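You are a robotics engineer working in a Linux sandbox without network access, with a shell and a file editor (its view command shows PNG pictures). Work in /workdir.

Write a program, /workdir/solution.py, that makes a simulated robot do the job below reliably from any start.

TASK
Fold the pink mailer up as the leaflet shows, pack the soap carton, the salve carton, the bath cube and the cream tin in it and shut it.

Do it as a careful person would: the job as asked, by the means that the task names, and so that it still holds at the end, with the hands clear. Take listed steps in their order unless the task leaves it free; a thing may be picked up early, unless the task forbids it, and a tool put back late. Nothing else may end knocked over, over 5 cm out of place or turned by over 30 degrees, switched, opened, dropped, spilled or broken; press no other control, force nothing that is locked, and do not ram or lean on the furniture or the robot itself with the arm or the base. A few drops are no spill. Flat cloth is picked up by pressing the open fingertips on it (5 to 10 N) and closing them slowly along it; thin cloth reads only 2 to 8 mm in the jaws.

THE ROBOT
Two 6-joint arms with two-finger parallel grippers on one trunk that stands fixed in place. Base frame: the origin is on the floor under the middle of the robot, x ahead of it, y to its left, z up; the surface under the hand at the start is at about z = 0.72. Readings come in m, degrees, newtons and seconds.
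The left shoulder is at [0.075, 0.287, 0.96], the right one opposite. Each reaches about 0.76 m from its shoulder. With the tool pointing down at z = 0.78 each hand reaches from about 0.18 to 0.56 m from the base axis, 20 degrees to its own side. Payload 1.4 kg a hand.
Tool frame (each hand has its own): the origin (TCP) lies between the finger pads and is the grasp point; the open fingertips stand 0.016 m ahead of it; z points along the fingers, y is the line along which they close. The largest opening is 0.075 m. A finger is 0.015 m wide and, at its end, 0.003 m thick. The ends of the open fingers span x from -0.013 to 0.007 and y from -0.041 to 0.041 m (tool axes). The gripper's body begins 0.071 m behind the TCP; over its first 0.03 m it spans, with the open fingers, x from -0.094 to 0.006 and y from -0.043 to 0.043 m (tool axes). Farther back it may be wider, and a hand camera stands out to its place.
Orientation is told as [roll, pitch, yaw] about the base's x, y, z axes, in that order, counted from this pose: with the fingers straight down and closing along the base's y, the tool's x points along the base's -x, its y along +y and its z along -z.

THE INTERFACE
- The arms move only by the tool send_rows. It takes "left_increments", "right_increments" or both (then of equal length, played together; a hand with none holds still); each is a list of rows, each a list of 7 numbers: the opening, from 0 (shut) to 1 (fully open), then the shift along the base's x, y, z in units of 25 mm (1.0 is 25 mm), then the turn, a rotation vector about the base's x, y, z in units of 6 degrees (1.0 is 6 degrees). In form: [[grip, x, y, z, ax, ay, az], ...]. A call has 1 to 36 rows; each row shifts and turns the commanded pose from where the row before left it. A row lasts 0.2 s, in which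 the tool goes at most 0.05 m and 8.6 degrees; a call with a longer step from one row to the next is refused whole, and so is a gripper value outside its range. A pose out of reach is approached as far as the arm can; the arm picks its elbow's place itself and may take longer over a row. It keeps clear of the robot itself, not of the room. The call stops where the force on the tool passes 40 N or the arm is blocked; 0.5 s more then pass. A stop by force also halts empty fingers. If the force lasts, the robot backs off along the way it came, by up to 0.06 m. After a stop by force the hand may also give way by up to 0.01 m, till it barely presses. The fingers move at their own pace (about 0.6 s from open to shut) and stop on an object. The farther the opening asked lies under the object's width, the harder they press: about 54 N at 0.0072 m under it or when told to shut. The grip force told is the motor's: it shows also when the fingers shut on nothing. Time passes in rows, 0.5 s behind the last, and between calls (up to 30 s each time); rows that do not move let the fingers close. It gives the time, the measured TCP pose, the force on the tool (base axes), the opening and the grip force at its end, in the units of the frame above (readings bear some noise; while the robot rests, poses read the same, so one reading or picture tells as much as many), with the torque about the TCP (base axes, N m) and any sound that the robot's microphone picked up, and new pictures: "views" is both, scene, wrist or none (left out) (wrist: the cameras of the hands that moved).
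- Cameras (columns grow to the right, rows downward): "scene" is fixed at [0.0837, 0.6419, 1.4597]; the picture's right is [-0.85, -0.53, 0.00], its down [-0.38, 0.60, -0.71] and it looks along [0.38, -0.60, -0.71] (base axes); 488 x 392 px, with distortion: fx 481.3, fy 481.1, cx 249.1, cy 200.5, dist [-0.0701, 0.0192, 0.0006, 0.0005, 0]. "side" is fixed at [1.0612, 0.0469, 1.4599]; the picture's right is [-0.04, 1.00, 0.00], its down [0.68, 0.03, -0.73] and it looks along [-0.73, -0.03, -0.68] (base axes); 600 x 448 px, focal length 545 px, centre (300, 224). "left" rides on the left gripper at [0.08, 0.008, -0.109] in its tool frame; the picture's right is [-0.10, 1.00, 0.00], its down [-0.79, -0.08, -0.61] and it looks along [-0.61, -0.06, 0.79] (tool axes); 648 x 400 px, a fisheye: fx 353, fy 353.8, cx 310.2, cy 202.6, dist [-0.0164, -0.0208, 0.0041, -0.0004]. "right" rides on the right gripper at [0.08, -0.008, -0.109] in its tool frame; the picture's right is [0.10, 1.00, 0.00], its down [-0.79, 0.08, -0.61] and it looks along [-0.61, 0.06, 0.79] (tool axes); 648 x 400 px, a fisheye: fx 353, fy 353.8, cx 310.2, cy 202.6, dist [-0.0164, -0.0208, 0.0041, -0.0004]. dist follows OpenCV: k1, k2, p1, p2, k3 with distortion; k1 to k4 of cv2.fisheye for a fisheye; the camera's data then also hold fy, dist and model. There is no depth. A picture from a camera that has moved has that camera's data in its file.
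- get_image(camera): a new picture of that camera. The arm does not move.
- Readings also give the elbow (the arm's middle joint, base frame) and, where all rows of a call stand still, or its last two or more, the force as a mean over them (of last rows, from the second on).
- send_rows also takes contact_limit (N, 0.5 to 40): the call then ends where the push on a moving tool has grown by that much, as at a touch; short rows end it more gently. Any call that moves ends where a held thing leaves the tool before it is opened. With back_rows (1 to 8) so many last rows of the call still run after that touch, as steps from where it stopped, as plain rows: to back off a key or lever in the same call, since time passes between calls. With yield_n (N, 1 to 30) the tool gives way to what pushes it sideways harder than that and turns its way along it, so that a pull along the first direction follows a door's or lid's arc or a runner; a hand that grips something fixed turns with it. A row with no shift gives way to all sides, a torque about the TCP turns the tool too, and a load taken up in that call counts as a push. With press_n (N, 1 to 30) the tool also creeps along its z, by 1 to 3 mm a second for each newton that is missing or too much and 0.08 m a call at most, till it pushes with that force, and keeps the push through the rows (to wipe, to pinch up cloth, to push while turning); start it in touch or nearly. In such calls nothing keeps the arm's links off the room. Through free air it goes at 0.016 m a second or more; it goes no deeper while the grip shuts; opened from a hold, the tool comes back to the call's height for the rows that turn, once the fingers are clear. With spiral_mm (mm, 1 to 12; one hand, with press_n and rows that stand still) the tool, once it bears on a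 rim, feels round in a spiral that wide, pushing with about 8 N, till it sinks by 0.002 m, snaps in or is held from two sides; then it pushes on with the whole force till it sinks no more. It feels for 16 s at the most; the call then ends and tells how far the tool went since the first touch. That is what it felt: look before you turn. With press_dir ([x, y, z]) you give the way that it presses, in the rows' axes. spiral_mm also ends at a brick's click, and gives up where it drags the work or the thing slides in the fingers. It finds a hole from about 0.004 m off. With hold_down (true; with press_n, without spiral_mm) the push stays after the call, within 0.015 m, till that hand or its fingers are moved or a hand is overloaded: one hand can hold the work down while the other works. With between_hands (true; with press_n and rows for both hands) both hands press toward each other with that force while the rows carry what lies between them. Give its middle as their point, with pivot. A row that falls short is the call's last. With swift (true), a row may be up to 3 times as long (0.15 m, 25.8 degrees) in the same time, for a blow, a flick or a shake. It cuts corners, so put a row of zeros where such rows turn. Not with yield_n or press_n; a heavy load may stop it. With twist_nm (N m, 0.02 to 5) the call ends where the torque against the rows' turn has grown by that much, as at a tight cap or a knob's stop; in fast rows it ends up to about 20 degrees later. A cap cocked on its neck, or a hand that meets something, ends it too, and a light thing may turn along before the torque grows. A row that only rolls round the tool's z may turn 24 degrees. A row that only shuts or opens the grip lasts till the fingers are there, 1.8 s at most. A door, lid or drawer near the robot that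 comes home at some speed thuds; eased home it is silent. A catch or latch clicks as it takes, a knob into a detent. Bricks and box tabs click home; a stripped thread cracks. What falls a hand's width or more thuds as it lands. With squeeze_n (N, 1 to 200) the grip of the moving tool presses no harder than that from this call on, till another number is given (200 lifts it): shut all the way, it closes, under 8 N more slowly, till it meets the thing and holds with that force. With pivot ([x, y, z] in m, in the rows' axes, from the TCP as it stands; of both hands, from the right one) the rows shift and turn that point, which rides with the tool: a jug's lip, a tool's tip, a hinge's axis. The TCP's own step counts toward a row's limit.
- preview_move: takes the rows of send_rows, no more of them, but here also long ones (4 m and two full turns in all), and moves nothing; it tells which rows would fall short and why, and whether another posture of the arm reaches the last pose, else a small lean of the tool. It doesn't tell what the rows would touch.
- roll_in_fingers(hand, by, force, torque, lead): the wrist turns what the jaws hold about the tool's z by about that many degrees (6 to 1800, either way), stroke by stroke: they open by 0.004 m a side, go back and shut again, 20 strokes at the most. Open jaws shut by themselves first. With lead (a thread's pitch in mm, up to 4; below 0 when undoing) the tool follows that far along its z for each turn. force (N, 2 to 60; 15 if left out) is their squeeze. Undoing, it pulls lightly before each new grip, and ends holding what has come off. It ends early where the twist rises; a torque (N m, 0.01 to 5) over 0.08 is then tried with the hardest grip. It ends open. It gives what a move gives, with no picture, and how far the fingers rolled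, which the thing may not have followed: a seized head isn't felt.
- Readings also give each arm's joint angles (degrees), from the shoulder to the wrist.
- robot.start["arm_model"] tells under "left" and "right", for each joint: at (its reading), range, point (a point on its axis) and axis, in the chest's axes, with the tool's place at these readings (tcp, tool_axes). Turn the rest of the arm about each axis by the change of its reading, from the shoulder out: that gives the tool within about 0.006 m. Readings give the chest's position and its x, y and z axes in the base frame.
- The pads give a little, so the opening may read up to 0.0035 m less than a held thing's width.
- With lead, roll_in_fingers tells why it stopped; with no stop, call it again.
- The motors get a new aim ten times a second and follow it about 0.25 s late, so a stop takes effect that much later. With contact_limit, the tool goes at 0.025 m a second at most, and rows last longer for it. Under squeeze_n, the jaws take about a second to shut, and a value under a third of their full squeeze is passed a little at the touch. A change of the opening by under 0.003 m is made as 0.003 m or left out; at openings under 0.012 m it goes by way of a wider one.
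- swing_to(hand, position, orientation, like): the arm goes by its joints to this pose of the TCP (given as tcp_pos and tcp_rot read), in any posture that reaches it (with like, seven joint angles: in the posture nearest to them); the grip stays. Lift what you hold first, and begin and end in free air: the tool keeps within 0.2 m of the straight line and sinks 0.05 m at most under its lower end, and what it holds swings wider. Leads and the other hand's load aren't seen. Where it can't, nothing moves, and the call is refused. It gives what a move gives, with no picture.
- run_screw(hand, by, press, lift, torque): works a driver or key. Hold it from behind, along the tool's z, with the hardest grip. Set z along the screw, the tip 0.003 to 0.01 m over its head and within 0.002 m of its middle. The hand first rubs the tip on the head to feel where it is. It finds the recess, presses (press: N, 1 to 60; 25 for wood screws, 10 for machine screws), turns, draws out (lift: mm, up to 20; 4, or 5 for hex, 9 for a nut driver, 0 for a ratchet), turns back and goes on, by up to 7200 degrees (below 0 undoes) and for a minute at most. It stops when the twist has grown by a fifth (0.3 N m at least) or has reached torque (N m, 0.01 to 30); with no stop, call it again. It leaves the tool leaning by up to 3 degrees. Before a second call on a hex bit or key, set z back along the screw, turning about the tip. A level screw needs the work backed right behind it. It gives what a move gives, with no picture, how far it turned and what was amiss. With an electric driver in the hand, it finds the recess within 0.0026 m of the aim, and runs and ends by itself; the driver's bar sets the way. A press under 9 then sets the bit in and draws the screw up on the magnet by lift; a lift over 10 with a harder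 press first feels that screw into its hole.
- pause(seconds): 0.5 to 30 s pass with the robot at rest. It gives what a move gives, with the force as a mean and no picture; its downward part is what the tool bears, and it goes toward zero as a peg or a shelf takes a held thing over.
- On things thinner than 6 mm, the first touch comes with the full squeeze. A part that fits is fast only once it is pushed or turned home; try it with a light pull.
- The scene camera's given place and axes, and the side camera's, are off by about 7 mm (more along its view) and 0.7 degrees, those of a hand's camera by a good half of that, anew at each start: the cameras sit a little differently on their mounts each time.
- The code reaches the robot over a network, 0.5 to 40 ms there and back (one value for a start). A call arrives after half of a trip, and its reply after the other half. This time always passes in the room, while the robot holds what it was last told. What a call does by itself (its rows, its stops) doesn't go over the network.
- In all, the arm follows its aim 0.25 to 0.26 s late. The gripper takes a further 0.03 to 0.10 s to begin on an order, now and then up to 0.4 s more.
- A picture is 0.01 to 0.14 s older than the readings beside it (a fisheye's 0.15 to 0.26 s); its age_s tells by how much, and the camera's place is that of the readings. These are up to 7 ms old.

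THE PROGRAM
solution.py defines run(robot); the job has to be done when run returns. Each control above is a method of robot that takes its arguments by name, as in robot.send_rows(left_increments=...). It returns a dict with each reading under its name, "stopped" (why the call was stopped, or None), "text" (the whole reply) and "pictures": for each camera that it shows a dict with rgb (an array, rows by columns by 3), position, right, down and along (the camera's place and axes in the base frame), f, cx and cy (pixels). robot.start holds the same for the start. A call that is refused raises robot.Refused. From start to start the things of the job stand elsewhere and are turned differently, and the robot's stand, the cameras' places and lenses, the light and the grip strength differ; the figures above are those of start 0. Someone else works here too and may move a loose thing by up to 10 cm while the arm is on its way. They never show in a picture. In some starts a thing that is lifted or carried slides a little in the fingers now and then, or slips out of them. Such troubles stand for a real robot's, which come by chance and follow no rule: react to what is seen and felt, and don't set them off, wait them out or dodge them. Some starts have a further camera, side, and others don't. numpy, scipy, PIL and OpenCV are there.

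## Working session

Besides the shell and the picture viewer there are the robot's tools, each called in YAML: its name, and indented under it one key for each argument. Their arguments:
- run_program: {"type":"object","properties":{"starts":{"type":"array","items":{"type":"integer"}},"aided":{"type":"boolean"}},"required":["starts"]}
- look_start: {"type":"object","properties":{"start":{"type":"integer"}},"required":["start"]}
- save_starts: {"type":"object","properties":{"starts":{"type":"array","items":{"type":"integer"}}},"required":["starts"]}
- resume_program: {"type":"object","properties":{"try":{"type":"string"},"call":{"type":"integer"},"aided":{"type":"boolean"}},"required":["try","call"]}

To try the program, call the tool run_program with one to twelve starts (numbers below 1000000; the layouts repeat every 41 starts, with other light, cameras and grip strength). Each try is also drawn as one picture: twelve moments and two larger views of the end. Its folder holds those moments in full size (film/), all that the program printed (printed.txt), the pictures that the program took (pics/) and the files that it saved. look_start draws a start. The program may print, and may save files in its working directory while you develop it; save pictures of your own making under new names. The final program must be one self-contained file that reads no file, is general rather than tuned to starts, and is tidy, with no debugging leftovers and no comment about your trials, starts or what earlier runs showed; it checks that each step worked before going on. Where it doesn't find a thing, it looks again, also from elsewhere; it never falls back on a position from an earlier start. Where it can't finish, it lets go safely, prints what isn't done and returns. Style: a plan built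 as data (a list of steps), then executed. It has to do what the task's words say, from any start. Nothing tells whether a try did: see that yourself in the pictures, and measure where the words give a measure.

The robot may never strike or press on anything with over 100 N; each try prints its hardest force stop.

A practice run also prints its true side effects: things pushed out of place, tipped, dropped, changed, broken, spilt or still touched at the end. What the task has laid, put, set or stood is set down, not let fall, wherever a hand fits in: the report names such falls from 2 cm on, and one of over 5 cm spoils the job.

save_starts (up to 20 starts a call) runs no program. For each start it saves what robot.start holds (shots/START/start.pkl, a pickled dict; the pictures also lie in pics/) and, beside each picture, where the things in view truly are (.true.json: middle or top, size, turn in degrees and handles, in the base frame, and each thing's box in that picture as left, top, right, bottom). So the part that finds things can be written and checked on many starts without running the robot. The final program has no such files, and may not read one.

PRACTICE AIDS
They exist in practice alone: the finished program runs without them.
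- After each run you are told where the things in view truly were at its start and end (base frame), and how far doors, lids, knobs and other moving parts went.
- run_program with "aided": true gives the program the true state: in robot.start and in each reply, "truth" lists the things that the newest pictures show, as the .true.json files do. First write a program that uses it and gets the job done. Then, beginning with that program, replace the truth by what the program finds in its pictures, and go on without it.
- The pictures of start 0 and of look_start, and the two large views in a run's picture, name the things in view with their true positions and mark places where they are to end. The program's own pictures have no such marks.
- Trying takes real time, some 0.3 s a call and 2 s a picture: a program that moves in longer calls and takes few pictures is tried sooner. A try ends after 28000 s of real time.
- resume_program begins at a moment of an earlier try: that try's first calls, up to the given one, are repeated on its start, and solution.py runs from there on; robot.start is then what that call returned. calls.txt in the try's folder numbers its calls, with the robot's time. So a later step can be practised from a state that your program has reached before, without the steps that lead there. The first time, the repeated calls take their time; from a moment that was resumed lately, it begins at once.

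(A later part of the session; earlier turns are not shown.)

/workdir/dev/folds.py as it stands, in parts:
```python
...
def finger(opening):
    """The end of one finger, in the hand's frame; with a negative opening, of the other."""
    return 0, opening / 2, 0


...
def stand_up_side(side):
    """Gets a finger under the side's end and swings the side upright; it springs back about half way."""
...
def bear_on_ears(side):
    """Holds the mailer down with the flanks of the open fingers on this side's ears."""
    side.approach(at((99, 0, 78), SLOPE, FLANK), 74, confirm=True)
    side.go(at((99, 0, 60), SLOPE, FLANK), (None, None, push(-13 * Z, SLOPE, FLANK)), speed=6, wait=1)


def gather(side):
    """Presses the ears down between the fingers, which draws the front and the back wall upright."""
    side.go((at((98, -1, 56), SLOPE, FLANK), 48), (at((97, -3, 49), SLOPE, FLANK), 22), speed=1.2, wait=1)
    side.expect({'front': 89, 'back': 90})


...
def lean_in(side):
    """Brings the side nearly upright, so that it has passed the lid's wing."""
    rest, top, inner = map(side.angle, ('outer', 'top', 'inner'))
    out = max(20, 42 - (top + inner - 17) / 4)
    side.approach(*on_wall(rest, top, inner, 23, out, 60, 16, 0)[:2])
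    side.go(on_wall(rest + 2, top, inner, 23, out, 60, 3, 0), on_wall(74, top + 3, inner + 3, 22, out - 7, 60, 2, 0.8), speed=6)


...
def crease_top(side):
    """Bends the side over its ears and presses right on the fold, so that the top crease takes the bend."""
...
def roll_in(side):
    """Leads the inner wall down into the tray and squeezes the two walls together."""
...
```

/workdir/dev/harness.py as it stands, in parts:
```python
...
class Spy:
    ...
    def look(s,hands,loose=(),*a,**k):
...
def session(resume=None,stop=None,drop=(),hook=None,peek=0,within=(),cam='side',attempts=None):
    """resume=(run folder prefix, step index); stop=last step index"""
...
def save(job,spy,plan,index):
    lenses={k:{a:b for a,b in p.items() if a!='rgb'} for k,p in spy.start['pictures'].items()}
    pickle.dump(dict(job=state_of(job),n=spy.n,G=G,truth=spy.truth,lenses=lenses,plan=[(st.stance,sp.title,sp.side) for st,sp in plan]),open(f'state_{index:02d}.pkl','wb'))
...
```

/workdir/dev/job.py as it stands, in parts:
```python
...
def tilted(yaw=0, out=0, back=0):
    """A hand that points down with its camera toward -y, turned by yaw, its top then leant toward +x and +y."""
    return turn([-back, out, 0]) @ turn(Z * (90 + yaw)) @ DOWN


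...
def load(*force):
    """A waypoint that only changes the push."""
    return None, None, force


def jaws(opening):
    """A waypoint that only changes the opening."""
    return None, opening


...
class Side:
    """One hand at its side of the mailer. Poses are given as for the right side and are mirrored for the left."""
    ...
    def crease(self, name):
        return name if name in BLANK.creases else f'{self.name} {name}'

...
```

```bash
cd /workdir; cat $(ls -d runs/* | tail -1)/out.txt
```

```text
  341 look r at [424.  -3. -91.] moved [ 1.  -0.1  0.1] ERR [0.4 0.1 0. ] | RFear 85~90 Rinner 14~13 RBear 80~88 front 76~77 back 69~69 LFear 82~86 Linner 13~13 LBear 79~88
  350 look r at [424.  -4. -91.] moved [ 0.4 -1.  -0.1] ERR [ 0.3 -0.9 -0. ] Router 42(42)
  354 look l at [425.  -3. -91.] moved [1.6 1.3 0.2] ERR [1.8 0.4 0.1]
    363 13 Rtop 69.9 Rinner 39.4 Router 90.1 front 80.8? back 65.6? w 19.6 5 [ 92.5 -14.6  52.6] box [-2. -1. -1.] 0
    366 22 Rtop 98.3 Rinner 36.7 Router 88.8 front 80.8? back 65.6? w 20.7 19 [ 94.  -17.3  41.8] box [-2. -1. -1.] 0
    372 shut Rtop 70.7 Rinner 109.5 Router 89.9 front 88.2? back 91.5 w 9.0 50 [ 95.  -16.1   7.8] box [-3. -1. -1.] 0
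    375 open Rtop 69.5 Rinner 109.0 Router 89.8 front 88.2? back 91.5 w 23.8 0 [ 94.1 -13.   10.3] box [-3. -1. -1.] 0
    378 cocked Rtop 69.5 Rinner 108.9 Router 89.9 front 88.2? back 91.5? w 18.2 1 [ 90.9 -17.4  56.6] box [-3. -1. -1.] 0
    381 13 Rtop 69.5 Rinner 108.9 Router 89.9 front 88.2? back 91.5? w 19.6 8 [ 92.4 -21.   48.8] box [-3. -1. -1.] 0
    384 22 Rtop 69.6 Rinner 108.8 Router 89.8 front 88.2? back 91.5? w 21.0 20 [ 93.4 -25.1  40.9] box [-3. -1. -1.] 0
    390 shut Rtop 70.5 Rinner 109.6 Router 89.9 front 88.2? back 91.5 w 8.7 50 [ 97.9 -17.2   5.4] box [ 1. -1. -1.] 0
    393 open Rtop 70.4 Rinner 95.4 Router 88.8 front 88.5 back 91.5? w 23.8 0 [ 91.1 -13.6  10.1] box [ 1. -1. -1.] 0
    396 cocked Rtop 59.8 Rinner 79.5 Router 85.5 front 88.5? back 91.5? w 20.7 17 [ 95.  -17.1  50.8] box [-0. -1. -1.] 0
    399 13 Rtop 59.1 Rinner 80.0 Router 85.4 front 88.5? back 91.5? w 20.7 18 [ 97.1 -18.2  46.8] box [-0. -2. -1.] 0
    402 22 Rtop 61.7 Rinner 76.8 Router 85.4 front 88.5? back 91.5? w 21.6 21 [ 98.9 -22.4  40.5] box [-0. -2. -1.] 0
    408 shut Rtop 70.5 Rinner 109.7 Router 89.9 front 88.6? back 91.5 w 8.7 50 [ 97.6 -18.    4.8] box [-0. -1. -1.] 0
    411 open Rtop 70.3 Rinner 95.9 Router 88.9 front 88.6 back 91.5? w 23.8 0 [ 91.  -12.7  10.8] box [-0. -1. -1.] 0
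    414 cocked Rtop 56.6 Rinner 82.8 Router 85.4 front 88.6? back 91.5? w 21.0 19 [ 94.9 -15.9  50.4] box [-0. -1. -1.] 0
   !! 416  stopped: stopped in row 4 (right hand): the held thing left the tool; the commanded pose is now the measured one
   !! 416  stopped in row 4 (right hand): the held thing left the tool; the commanded pose is now the measured one
    419 off Rtop 52.4 Rinner 63.4 Router 51.5 front 84.8 back 79.5 w 17.1 0 [103.4 -11.1  85.1] box [-20.  -3.  -3.] 0
    423 free Rtop 52.4 Rinner 63.4 Router 51.5 front 84.8? back 79.5? w 17.1 0 [103.5 -10.6  85.7] box [-20.  -3.  -3.] 0
end [6] call 423 t 797 real 251 cpu 4 pics 43
```

```bash
cd /workdir; cat > solution.py <<'EOF'
import sys; sys.path.insert(0,'/workdir/dev')
from harness import *
def hook(job,plan,spy):
    side=Side(job,'right');other=side.other
    show=lambda tag:spy.show(tag,side,('top','inner','outer'),cams='scene side')
    stand_up_side(side);job.look([side.hand], [side.crease('outer')]);bear_on_ears(other);lean_in(side);gather(other)
    crease_top(side);show('creased')
    roll_in(side);show('shut')
    save(job,spy,plan,99)
    def cocked(z,out,w): return at((91,-11,z),tilted(0,out,-27),finger(w))
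    for out,n,f in ((-10,10,16),(-12,16,22),(-14,22,27)):
        if job.body.clicks>1: break
        side.go(load(),(cocked(14,out/2,14),14),(cocked(26,out,17),17),speed=4,wait=1,squeeze_n=200);show('cocked')
        side.go(jaws(0),wait=4,squeeze_n=n);show('gripped')
        side.go((cocked(23,out,15),None,(0,0,-f/2)),(cocked(20,out,15),None,(0,0,-f)),speed=1.5,wait=2);show((out,n,f))
run=session(resume=('088_start3',6),hook=hook,attempts=1,within=('roll_in','crease_top'),cam='scene side')
EOF
```

```text
(no output)
```

resume_program:
  try: "088_start3"
  call: 337
  aided: true

```text
start 3: the program ran to its end; ended at 745 s after 58 calls; force stops 0; side effects: parcel right side is still touched; parcel right inner is still touched; parcel left front ear is still touched; parcel left back ear is still touched; picture: runs/100_start3/film.png
truly, at the start (base frame, m): pink mailer middle [0.449, 0.122, 0.721], turned -95.0 degrees; soap carton middle [0.391, 0.396, 0.73], turned -108.0 degrees; pink mailer inside top [0.453, 0.121, 0.723], turned -95.0 degrees; salve carton middle [0.347, -0.232, 0.73], turned -91.0 degrees; bath cube middle [0.456, 0.406, 0.731], turned -93.0 degrees; cream tin middle [0.476, -0.248, 0.729], turned -112.0 degrees; pink mailer right front ear middle [0.356, 0.011, 0.721], turned to -0.0 degrees (shut 90.0, open 0.0); pink mailer right inner wall middle [0.431, -0.069, 0.721], turned to 0.0 degrees (shut 90.0, open 0.0); pink mailer right wall top middle [0.434, -0.037, 0.721], turned to 0.0 degrees (shut 90.0, open 0.0); pink mailer right outer wall middle [0.437, -0.005, 0.721], turned to -0.0 degrees (shut 90.0, open 0.0); pink mailer right back ear middle [0.519, -0.004, 0.721], turned to 0.0 degrees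 (shut 90.0, open 0.0); pink mailer front wall middle [0.367, 0.13, 0.721], turned to 0.0 degrees (shut 90.0, open 0.0); pink mailer back wall middle [0.532, 0.114, 0.721], turned to -0.0 degrees (shut 90.0, open 0.0); pink mailer right lid wing middle [0.603, -0.002, 0.721], turned to 0.0 degrees (shut 90.0, open 0.0); pink mailer left front ear middle [0.379, 0.248, 0.721], turned to -0.0 degrees (shut 90.0, open 0.0); pink mailer lid middle [0.613, 0.106, 0.721], turned to -0.0 degrees (shut 90.0, open 0.0)
truly, at the end (base frame, m): pink mailer middle [0.418, -0.004, 0.721], turned -94.0 degrees; soap carton middle [0.353, 0.423, 0.73], turned -108.0 degrees; pink mailer inside top [0.422, -0.004, 0.723], turned -94.0 degrees; salve carton middle [0.352, -0.366, 0.73], turned -121.0 degrees; bath cube middle [0.456, 0.406, 0.731], turned -93.0 degrees; cream tin middle [0.512, -0.354, 0.729], turned -110.0 degrees; pink mailer right inner wall middle [0.411, -0.095, 0.752], turned to 101.9 degrees (shut 90.0, open 0.0); pink mailer right outer wall middle [0.411, -0.102, 0.751], turned to 90.4 degrees (shut 90.0, open 0.0); pink mailer right front ear middle [0.38, -0.097, 0.75], turned to 90.0 degrees (shut 90.0, open 0.0); pink mailer right wall top middle [0.411, -0.098, 0.78], turned to 78.4 degrees (shut 90.0, open 0.0); pink mailer right back ear middle [0.441, -0.101, 0.749], turned to 90.0 degrees (shut 90.0, open 0.0); pink mailer left back ear middle [0.455, 0.091, 0.749], turned to 83.1 degrees (shut 90.0, open 0.0); pink mailer left front ear middle [0.394, 0.094, 0.75], turned to 88.2 degrees (shut 90.0, open 0.0); pink mailer left lid wing middle [0.478, 0.1, 0.833], turned to 0.1 degrees (shut 90.0, open 0.0); pink mailer left outer wall middle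 [0.427, 0.123, 0.722], turned to 0.9 degrees (shut 90.0, open 0.0); pink mailer back wall middle [0.471, -0.008, 0.751], turned to 91.3 degrees (shut 90.0, open 0.0)
truly, parts that move: pink mailer right front ear turns from 90 (shut) to 0 (open) degrees: -0 at the start, -0 to 90.7 on the way, 90 at the end; pink mailer right inner wall turns from 90 (shut) to 0 (open) degrees: 0 at the start, 0 to 111.1 on the way, 101.9 at the end; pink mailer right wall top turns from 90 (shut) to 0 (open) degrees: 0 at the start, -0.4 to 98.4 on the way, 78.4 at the end; pink mailer right outer wall turns from 90 (shut) to 0 (open) degrees: -0 at the start, -0 to 90.4 on the way, 90.4 at the end; pink mailer right back ear turns from 90 (shut) to 0 (open) degrees: 0 at the start, 0 to 90.4 on the way, 90 at the end; pink mailer front wall turns from 90 (shut) to 0 (open) degrees: 0 at the start, 0 to 87.4 on the way, 87.4 at the end; pink mailer back wall turns from 90 (shut) to 0 (open) degrees: -0 at the start, -0 to 91.5 on the way, 91.3 at the end; pink mailer right lid wing turns from 90 (shut) to 0 (open) degrees: 0 at the start, -3.5 to 0 on the way, -1.3 at the end
end [6] call 395 t 745 real 154 cpu 4 pics 31
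```

```bash
cd /workdir; cat $(ls -d runs/* | tail -1)/out.txt
```

```text
  341 look r at [424.  -4. -91.] moved [ 1.  -0.3  0. ] ERR [ 0.4 -0.2  0. ] | RFear 85~90 Rinner 14~13 RBear 80~88 front 76~77 back 69~69 LFear 82~86 Linner 13~13 LBear 79~88
  350 look r at [424.  -4. -91.] moved [ 0.4 -0.8 -0. ] ERR [ 0.3 -0.8 -0. ] Router 41(41)
  354 look l at [425.  -3. -91.] moved [1.5 1.2 0.1] ERR [1.8 0.3 0.1]
    364 creased Rtop 98.1 Rinner 35.2 Router 89.5 w 20.7 15 [ 91.  -12.8  48.1] box [-2. -1. -1.] 0
    368 shut Rtop 70.5 Rinner 109.6 Router 89.9 w 8.7 50 [ 97.3 -17.9   5.9] box [-0. -2. -1.] 0
    371 cocked Rtop 69.5 Rinner 109.0 Router 89.8 w 15.7 0 [ 98.5 -14.4  25.9] box [-0. -2. -1.] 0
    374 gripped Rtop 69.2 Rinner 110.8 Router 90.0 w 13.4 8 [ 98.8 -14.5  26. ] box [-0. -2. -1.] 0
    377 (-10, 10, 16) Rtop 69.2 Rinner 110.8 Router 90.2 w 14.0 11 [ 99.5 -17.9  16.8] box [-0. -2. -1.] 0
    380 cocked Rtop 68.6 Rinner 107.9 Router 90.4 w 15.7 4 [ 95.  -15.3  25.3] box [-1. -1. -1.] 3
    383 gripped Rtop 68.9 Rinner 111.1 Router 90.4 w 12.6 14 [ 96.6 -15.2  25.8] box [-1. -1. -1.] 3
    386 (-12, 16, 22) Rtop 73.7 Rinner 106.5 Router 90.4 w 15.1 16 [ 97.5 -24.2   7.2] box [-2. -4. -3.] 0
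    389 cocked Rtop 77.1 Rinner 102.1 Router 89.7 w 17.9 0 [ 96.4 -14.9  25.3] box [-2. -3. -3.] 2
    392 gripped Rtop 76.9 Rinner 103.3 Router 90.4 w 14.3 20 [ 96.  -14.6  26.8] box [-2. -3. -2.] 2
    395 (-14, 22, 27) Rtop 78.4 Rinner 101.9 Router 90.4 w 15.4 26 [ 98.8 -23.3  12.6] box [-3. -4. -3.] 0
end [6] call 395 t 745 real 154 cpu 4 pics 31
```

```bash
cd /workdir; ls; ls dev; wc -l dev/*.py; cat solution.py
```

```text
dev
dry.sh
pics
runs
shots
solution.py
start0
__pycache__
an.py
body.py
build.py
cal.pkl
cal0.py
cal1.py
calib.py
cam.py
dry.py
fit0.py
folds.py
geo.py
harness.py
job.py
kin.py
lab.py
ls.py
maps.py
model.py
mont.py
off.py
old
parts.py
plan.py
rig.py
sight.py
things.py
vt.py
    34 dev/an.py
   270 dev/body.py
    17 dev/build.py
    38 dev/cal0.py
    24 dev/cal1.py
    42 dev/calib.py
    31 dev/cam.py
    55 dev/dry.py
    68 dev/fit0.py
   363 dev/folds.py
   113 dev/geo.py
   142 dev/harness.py
   327 dev/job.py
    67 dev/kin.py
   396 dev/lab.py
    11 dev/ls.py
    52 dev/maps.py
   107 dev/model.py
    16 dev/mont.py
    68 dev/off.py
    17 dev/parts.py
   315 dev/plan.py
   108 dev/rig.py
   246 dev/sight.py
   137 dev/things.py
    23 dev/vt.py
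  3087 total
import sys; sys.path.insert(0,'/workdir/dev')
from harness import *
def hook(job,plan,spy):
    side=Side(job,'right');other=side.other
    show=lambda tag:spy.show(tag,side,('top','inner','outer'),cams='scene side')
    stand_up_side(side);job.look([side.hand], [side.crease('outer')]);bear_on_ears(other);lean_in(side);gather(other)
    crease_top(side);show('creased')
    roll_in(side);show('shut')
    save(job,spy,plan,99)
    def cocked(z,out,w): return at((91,-11,z),tilted(0,out,-27),finger(w))
    for out,n,f in ((-10,10,16),(-12,16,22),(-14,22,27)):
        if job.body.clicks>1: break
        side.go(load(),(cocked(14,out/2,14),14),(cocked(26,out,17),17),speed=4,wait=1,squeeze_n=200);show('cocked')
        side.go(jaws(0),wait=4,squeeze_n=n);show('gripped')
        side.go((cocked(23,out,15),None,(0,0,-f/2)),(cocked(20,out,15),None,(0,0,-f)),speed=1.5,wait=2);show((out,n,f))
run=session(resume=('088_start3',6),hook=hook,attempts=1,within=('roll_in','crease_top'),cam='scene side')
```

```bash
cd /workdir/dev; cat folds.py
```

```text
from job import *

# ---------------------------------------------------------------- folding the tray


def finger(opening):
    """The end of one finger, in the hand's frame; with a negative opening, of the other."""
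    return 0, opening / 2, 0


def push(force, rotation, tip):
    """Force and torque about the hand's middle for a push with one of its points."""
    return np.r_[force, np.cross(rotation @ np.asarray(tip, float), force) / 1000]


def panel(name, angles):
    return BLANK.poses(angles)[name]


def hold_down(side, x, y, rotation, force, confirm=False):
    side.approach(at((x, y, 28), rotation), 0, confirm)
    side.go(at((x, y, 3), rotation), load(0, 0, -force), speed=8)


def lift_off(side, x=0, z=30):
    side.go(load(), moved(side.here, x=x, z=z))


def prise_up(side, edge, y, span, roll):
    """Lifts a flat flap: one finger pins the card behind its crease while the other grips its edge and rolls it up."""
    anchor, level = (edge - span, y, CARD), math.degrees(CARD / span)

    def stand(lean, pin, toe):
        rotation = tilted(0, lean)
        return (at(anchor, rotation, finger(span)), None,
                push(-pin * Z, rotation, finger(span)) + push(-toe * Z, rotation, finger(-span)))

    start = stand(level, 0, 0)[0]
    side.approach(moved(start, z=30), min(OPEN, span + 13), confirm=True)
    side.go(moved(start, z=8), start, stand(level, 4, 4), speed=6, wait=1)
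    side.go(jaws(span), wait=3)
    side.go(stand(level, 22, 5), wait=1)
    side.go(jaws(span - 8), wait=4, squeeze_n=10)
    side.go(stand(level, 22, 2.5), stand(level, 22, 0),
            *(stand(-angle, 22, -min(2, angle / 2.5)) for angle in (0, 2, 5, *np.linspace(9, roll, 4))), wait=2)
    top, _, pin = stand(-roll, 17.6, 0)
    side.go((None, min(OPEN, span + 14), pin), (moved(top, x=4), None, ()),
            at(np.add(anchor, (4, 0, 45)), tilted(), finger(span)), squeeze_n=200)


# For each wall: the hand's slant on the ear, how far along it and at what angle it is taken, where and how the other
# hand holds the blank meanwhile, and the crank's way as (wall's angle, ear's angle, upward push).
CRANKS = {
    'back': (28, 32, 66, (60, 0, tilted(0, 25, 0), 10),
             ((15, 55, 1), (30, 48, 1), (60, 28, 0), (90, 0, -1), (110, -15, -3), (125, -24, -4), (140, -30, -5))),
    'front': (43, 24, 60, (55, -15, tilted(90, 25, -10), 8),
              ((30, 42, 0), (60, 30, 0), (75, 15, 0), (90, -8, -1), (105, -25, -3), (120, -30, -4), (142, -36, -5))),
}


def raise_wall(side, wall):
    """Takes the wall by its ear and cranks it well past upright, so that it stands when it springs back."""
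    slant, along, taken, holder, way = CRANKS[wall]
    s, ear, rest, fork = (1 if wall == 'back' else -1), wall + ' ear', side.angle(wall), 36

    def on_ear(bend, fold, slant=slant, along=along, height=41, opening=0, lag=0):
        rotation = turn(-Y * lag) @ turn(Z * s * slant) @ tilted(0, 90)
        return panel('right ' + ear, {wall: bend, 'right ' + ear: fold}) @ at(
            (95 + along, s * (54 + height), 0 if opening else CARD / 2), rotation, finger(-opening))

    def under(x, y, z):
        return panel(wall, {wall: rest}) @ at((x, s * y, z), turn(Z * s * 10) @ tilted(0, 52), finger(-fork))

    if side.angle(ear) < 10 and rest < 8:
        prise_up(side, 145, s * 76, 64, 29)
        side.expect({ear: 15})
    side.approach(under(160, 88, 14), fork, confirm=True)
    hold_down(side.other, *holder)
    side.go(under(150, 87, 5.5), under(135, 85, 5.5), speed=6)
    side.go(*(on_ear(rest, fold, slant * share, 38, 36, fork, lag) for fold, lag, share in
              ((30, 15, 0.45), (45, 10, 0.7), (taken, 4, 1))), on_ear(rest, taken, opening=fork), speed=6)
    side.go(*((on_ear(rest, taken, opening=fork * share), fork * share) for share in (0.75, 0.5, 0.25, 0)), wait=3)
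    side.expect({ear: taken})
    side.job.require(side.hand.width > 1.2, f'the {ear} is not in the fingers')
    lift_off(side.other, x=10, z=20)
    side.job.stand_back(side.other.hand)
    way = [(on_ear(bend, fold), None, (0, 0, force)) for bend, fold, force in way if bend > rest + 10]
    side.go(*way, speed=6)
    side.job.pause(6)
    side.go(*way[-2:-4:-1], (way[-4][0], None, ()), speed=8)
    side.go(jaws(24), jaws(24), drawn_back(side.here, 50), speed=10)
    side.expect({wall: 70, ear: -3})


# The way of the shut fingers behind each ear: its angle; how far along it, up it and off it they are; their lean.
SWEEPS = {
    'back': ((0, 66, 28, 20, 0, 55, -5), (0, 35, 28, 20, 0, 55, -5), (25, 33, 26, 13, 0, 50, -20),
             (50, 35, 22, 6, 0, 45, -27), (90, 41, 17, 4, 0, 32, -38), (125, 42, 16, 5, 0, 25, -42),
             (160, 42, 16, 5, 0, 10, -45)),
    'front': ((0, 66, 26, 22, -45, 32, -20), (0, 34, 26, 22, -45, 32, -20), (45, 38, 22, 6, -30, 36, -25),
              (90, 42, 16, 4, -10, 38, -20), (125, 42, 16, 6, 0, 35, -15), (160, 42, 16, 7, 0, 28, -6)),
}


def fold_ears(side):
    """Sweeps both ears of one side far in, so that they spring back to a right angle."""
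    hold_down(side.other, 140, 0, tilted(60, 20, -10), 14)
    for wall, sweep in SWEEPS.items():
        s, ear, way = (1 if wall == 'back' else -1), wall + ' ear', []
        if wall == 'front' or side.angle(ear) < 40:
            for fold, along, height, off, *lean in sweep:
                pose = panel('right ' + ear, {wall: side.angle(wall), 'right ' + ear: fold})
                way.append((at(carry(pose, (95 + along, s * (54 + height), -off)), tilted(*lean)), 0,
                            pose[:3, 2] * 0.8 * (fold > 30)))
            side.approach(way[0][0], 0, confirm=wall == 'back')
            side.go(*way[1:], speed=8, wait=1)
            side.go((way[-2][0], 0, ()), way[-3][0], moved(way[-3][0], x=25), moved(way[-3][0], x=50, z=25), speed=12)
            side.expect({ear: 82})
    lift_off(side.other)


def start_side_wall(side):
    prise_up(side, 222.3, -26, 58.5, 35)
    side.expect({'top': 2, 'inner': 14})


def on_inner(outer, top, inner, along, y=0, off=0):
    """The inner wall's pose for these angles, and a point on its outer face."""
    pose = panel('right inner', {'right outer': outer, 'right top': top, 'right inner': inner})
    return pose, carry(pose, (163 + along, y, -off))


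def clasp(side, confirm=False):
    """Takes hold of a finished side wall."""
    rotation = tilted(0, 0, -28)
    side.approach(at((95, -32, 80), rotation), 30, confirm)
    side.go(at((95, -12, 40), rotation), (at((95, -12, 39), rotation), 0), wait=3, speed=10, squeeze_n=20)
    side.go(load(0, 0, -12))


def unclasp(side):
    side.go(load(), (moved(side.here, z=1), 30), moved(side.here, y=-22, z=43), squeeze_n=200, speed=12)


def stand_up_side(side):
    """Gets a finger under the side's end and swings the side upright; it springs back about half way."""
    fork, first = 36, side.other.angle('outer') < 80

    def under(point, out, back):
        return at(point, tilted(0, out, back), finger(-fork))

    def behind(outer, bend, out, back, along=44, off=0):
        return under(on_inner(outer, bend, bend, along, 0, off)[1], out, back)

    side.approach(under((235, 0, 14), 50, -8), fork, confirm=True)
    if first:
        hold_down(side.other, 55, 0, tilted(20, 15, -24), 14)
    side.go(under((225, 0, 5), 50, -8), under((212, 0, 5), 50, -8), speed=6)
    side.go(behind(6, 10, 50, -8), behind(25, 11, 50, -10), behind(50, 10, 45, -15), behind(75, 10, 40, -20),
            behind(90, 14, 35, -25), speed=8)
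    side.go(behind(70, 10, 35, -25), behind(40, 9, 45, -15), behind(40, 9, 45, -15, 75, 10), speed=10)
    side.expect({'outer': 42, 'top': 1, 'inner': 16})
    if first:
        lift_off(side.other, z=70)


FLANK, SLOPE = (-22, 0, -18), tilted(-90, 44, 0)


def bear_on_ears(side):
    """Holds the mailer down with the flanks of the open fingers on this side's ears."""
    side.approach(at((99, 0, 78), SLOPE, FLANK), 74, confirm=True)
    side.go(at((99, 0, 60), SLOPE, FLANK), (None, None, push(-13 * Z, SLOPE, FLANK)), speed=6, wait=1)


def gather(side):
    """Presses the ears down between the fingers, which draws the front and the back wall upright."""
    side.go((at((98, -1, 56), SLOPE, FLANK), 48), (at((97, -3, 49), SLOPE, FLANK), 22), speed=1.2, wait=1)
    side.expect({'front': 89, 'back': 90})


def astride(x, z, out=0):
    """The hand's pose across a side wall."""
    return at((x, -11, z), tilted(0, out, -27))


def on_wall(outer, top, inner, along, out, opening, off, force):
    """The waypoint with one finger pushing on the inner wall at these angles, and the other outside the mailer."""
    pose, point = on_inner(outer, top, inner, along, -11, off)
    return at(point, tilted(0, out, -27), finger(opening)), opening, (pose[:3, 2] + pose[:3, 0] / 2) * force


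def lean_in(side):
    """Brings the side nearly upright, so that it has passed the lid's wing."""
    rest, top, inner = map(side.angle, ('outer', 'top', 'inner'))
    out = max(20, 42 - (top + inner - 17) / 4)
    side.approach(*on_wall(rest, top, inner, 23, out, 60, 16, 0)[:2])
    side.go(on_wall(rest + 2, top, inner, 23, out, 60, 3, 0), on_wall(74, top + 3, inner + 3, 22, out - 7, 60, 2, 0.8), speed=6)


def over_fold(z, force, out=45, opening=19):
    """The waypoint with one fingertip against the outer wall at that height, and the other finger across the fold."""
    return at((99, -11, z), tilted(0, out, -27), finger(-opening)), opening, (-3, 0, -force)


def crease_top(side):
    """Bends the side over its ears and presses right on the fold, so that the top crease takes the bend."""
    if side.angle('top') + side.angle('inner') < 60:
        side.go(on_wall(90, 14, 26, 19, 35, 52, 1, 3), on_wall(90, 38, 32, 16, 40, 38, 0, 4.5), speed=5)
    side.expect({'outer': 50, 'top': 45, 'inner': 40})
    side.go(over_fold(56, 5), speed=3, wait=1)
    side.go(over_fold(49, 13), over_fold(42, 22), speed=2, wait=2)
    side.go(over_fold(43, 4), speed=2)


def roll_in(side):
    """Leads the inner wall down into the tray and squeezes the two walls together."""
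    side.go(on_wall(90, 96, 38, 20, 25, 34, 0, 2.5), on_wall(90, 98, 44, 33, 6, 46, 0, 2.4), (astride(90, 18), 46, (1.5, 0, -2.5)),
            (astride(86, 11), 40, (1.5, 0, -2)), speed=5, wait=1)
    side.go((astride(91, 12, 8), 19, (0, 0, -1)), (astride(95, 11, 3), 0, ()), wait=3, speed=1.5, squeeze_n=200)
    for _ in range(3):
        if side.hand.width > 11.5:
            side.go(*(astride(95, 10, out) for out in (8, -4, 8, 0)), wait=1, speed=3)
    side.job.require(6 < side.hand.width < 11.5, 'the side wall does not close')


def press_tabs(side, clicks):
    """Strokes the inner wall down till both its tabs have clicked into their slots, and presses the wall home."""
    for squeeze, force in ((8, 14), (12, 18), (8, 14)):
        if side.job.body.clicks < clicks + 2:
            side.go(load(), (astride(95, 10), 13), wait=2, squeeze_n=200)
            side.go(astride(95, 20), speed=7)
            side.go(jaws(0), wait=4, squeeze_n=squeeze)
            side.go((astride(94, 17), None, (0, 0, -force / 2)), (astride(93, 14), None, (0, 0, -force)), speed=1.5, wait=2)
    side.job.require(side.job.body.clicks > clicks, 'the tabs do not click')
    side.expect({'outer': 90, 'top': 90, 'inner': 90})
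    side.go((astride(95, 12), None, ()), (astride(95, 13), 24), wait=1, squeeze_n=200)
    side.go(moved(astride(96, 75), y=-12), (astride(95, 75), 0), speed=12)
    side.go(astride(94, 62), load(0, 0, -18), wait=2, speed=5)
    side.go(load(), moved(astride(96, 85), y=-10))


def fold_side(side):
    """Makes one double side wall, while the other hand keeps the tray square and in its place."""
    job, other, second = side.job, side.other, side.other.angle('outer') > 80
    if side.angle('outer') < 20 and side.angle('top') + side.angle('inner') < 8:
        start_side_wall(side)
    if second:
        clasp(other, confirm=True)
    if side.angle('outer') < 25:
        stand_up_side(side)
        job.look([side.hand], [side.crease('outer')])
        job.require(side.angle('outer') > 22, 'the side has not come up')
    clicks = job.body.clicks
    if not second:
        bear_on_ears(other)
    lean_in(side)
    if not second:
        gather(other)
    crease_top(side)
    roll_in(side)
    press_tabs(side, clicks)
    if second:
        unclasp(other)
    else:
        lift_off(other, x=10, z=35)


# ---------------------------------------------------------------- shutting the lid
# With the back wall upright, the lid's frame is the mailer's, turned about the lid's crease.


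def lid_at(angle):
    return about((0, 54, 59.05), X * angle)


def on_wing(x, y, z=108, lid=0, out=72):
    return lid_at(lid) @ at((x, y, z), tilted(90, out, 0))


def hold_lid(side):
    """Pinches the lid across its flat wing."""
    lid = side.angle('lid')
    side.approach(on_wing(155, 54, 112, lid, 68), 34, confirm=True)
    side.go(on_wing(66, 54, 94, lid, 68), speed=10)
    side.go((on_wing(65, 54, 94, lid, 68), 0), wait=4, squeeze_n=40)
    side.job.require(side.hand.width > 1.2, 'the lid is not in the fingers')


def fold_wing(side):
    """Sweeps the wing round with one finger and pinches it flat on the lid; the hand keeps holding both."""
    lid, opening = side.angle('lid'), 42
    swing = [(38, 18)] + [(39 * math.cos(a) + 4 * math.sin(a), 4 * math.cos(a) - 39 * math.sin(a))
                          for a in np.radians([15, 35, 60, 85, 105, 122])]
    way = [lid_at(lid) @ at((87 + x, 54 + y, 112), tilted(90, 72, 0), finger(opening)) for x, y in swing]
    side.approach(moved(way[0], x=22), opening)
    side.go(way[0])
    side.track(way[1:])
    side.go((on_wing(66, 51, lid=lid), 0, ()), speed=3, wait=4, squeeze_n=40)
    side.expect({'wing': 172})
    side.job.require(side.hand.width > 3.5, 'the wing is not folded')


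def release_wing(side, lid):
    side.go((on_wing(72, 44, lid=lid), 28, ()), (on_wing(88, 42, lid=lid), 36), on_wing(130, 42, lid=lid),
            speed=5, squeeze_n=200)
    side.expect({'wing': 100})


def wedge(lid, tuck, back, along, x):
    """Pose and opening with the front finger on the tuck and the rear one on the lid."""
    front, rear = math.radians(180 - tuck - lid + back), math.radians(lid - back)
    opening = along * math.cos(front) * (math.tan(rear) + math.tan(front)) + 3
    point = carry(panel('tuck', {'back': 90, 'lid': lid, 'tuck': tuck}), (x, 216.2 + along, 0))
    return at(point, tilted(90, 0, -back), finger(opening)), opening


def on_lid(lid, back, off, opening=72):
    """Pose and opening with the rear finger on the lid, that far from its end."""
    return at(carry(lid_at(lid), (30, 55.35, 163.5 - off)), tilted(90, 0, -back), finger(-opening)), opening


def fold_tuck(side, lid):
    """Sweeps the tuck down onto the wings and keeps it there between the fingers."""
    swing = [(40, 15)] + [(r * math.cos(a) + 3 * math.sin(a), 3 * math.cos(a) - r * math.sin(a))
                          for r, a in zip((41, 41, 41, 39, 35), np.radians([15, 35, 60, 85, 105]))]
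    way = [lid_at(lid) @ at((35, 54 + y, 163.5 + z), tilted(90, 0, 3 - z / 8), finger(44)) for z, y in swing]
    side.approach(moved(way[0], z=22), 44)
    side.go(way[0])
    side.track(way[1:])
    side.go((*wedge(lid, 118, 10, 28, 35), (0, 0, -5)), speed=4, wait=1)
    side.expect({'tuck': 116})


def shut_lid(side):
    """Folds the wings and the tuck, leads the tuck in behind the front wall and presses the lid down."""
    job, other, rest = side.job, side.other, side.angle('lid')
    hold_lid(other)
    fold_wing(side)
    grip = other.here
    other.go((grip, 34, ()), drawn_back(grip, 25), moved(drawn_back(grip, 25), x=70, z=15), speed=10, wait=1, squeeze_n=200)
    job.look([other.hand])
    fold_wing(other)
    release_wing(side, rest)
    other.go(on_wing(66, 51, lid=max(17, rest)), speed=5, wait=1)
    side.expect({'lid': max(15, rest)})
    job.look([side.hand], ['lid'])
    fold_tuck(side, side.angle('lid'))
    release_wing(other, side.angle('lid'))
    other.go(moved(other.here, x=50, z=20))
    side.go((*wedge(max(28, rest), 120, 16, 28, 35), (0, -1, -5)), speed=6)
    side.expect({'lid': max(28, rest)})
    rotation = tilted(0, 54, 5)
    other.approach(at((45, 78, 42), rotation), 0)
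    other.go(at((14, 70, 32), rotation), at((12, 62, 32), rotation), speed=6)
    for lid, back, force in ((45, 25, (0, 1.5, -4.5)), (58, 30, (0, 3, -3.5)), (64, 33, (0, 3.5, -3)), (70, 36, (0, 3.5, -3))):
        side.go((*wedge(lid, 122, back, 30, 30), force), speed=5)
    for pose, force in ((on_lid(72, 25, 26, 50), 3), (on_lid(76, 15, 24), 4), (on_lid(84, 12, 24), 5), (on_lid(90, 10, 24), 12)):
        side.go((*pose, (0, 0, -force)), speed=4, wait=1)
    job.pause(8)
    side.go(load(), on_lid(60, 10, 24)[0], speed=4)
    other.go(at((20, 72, 34), rotation), at((45, 78, 42), rotation), speed=8)
    side.expect({'lid': 90, 'tuck': 88})
```

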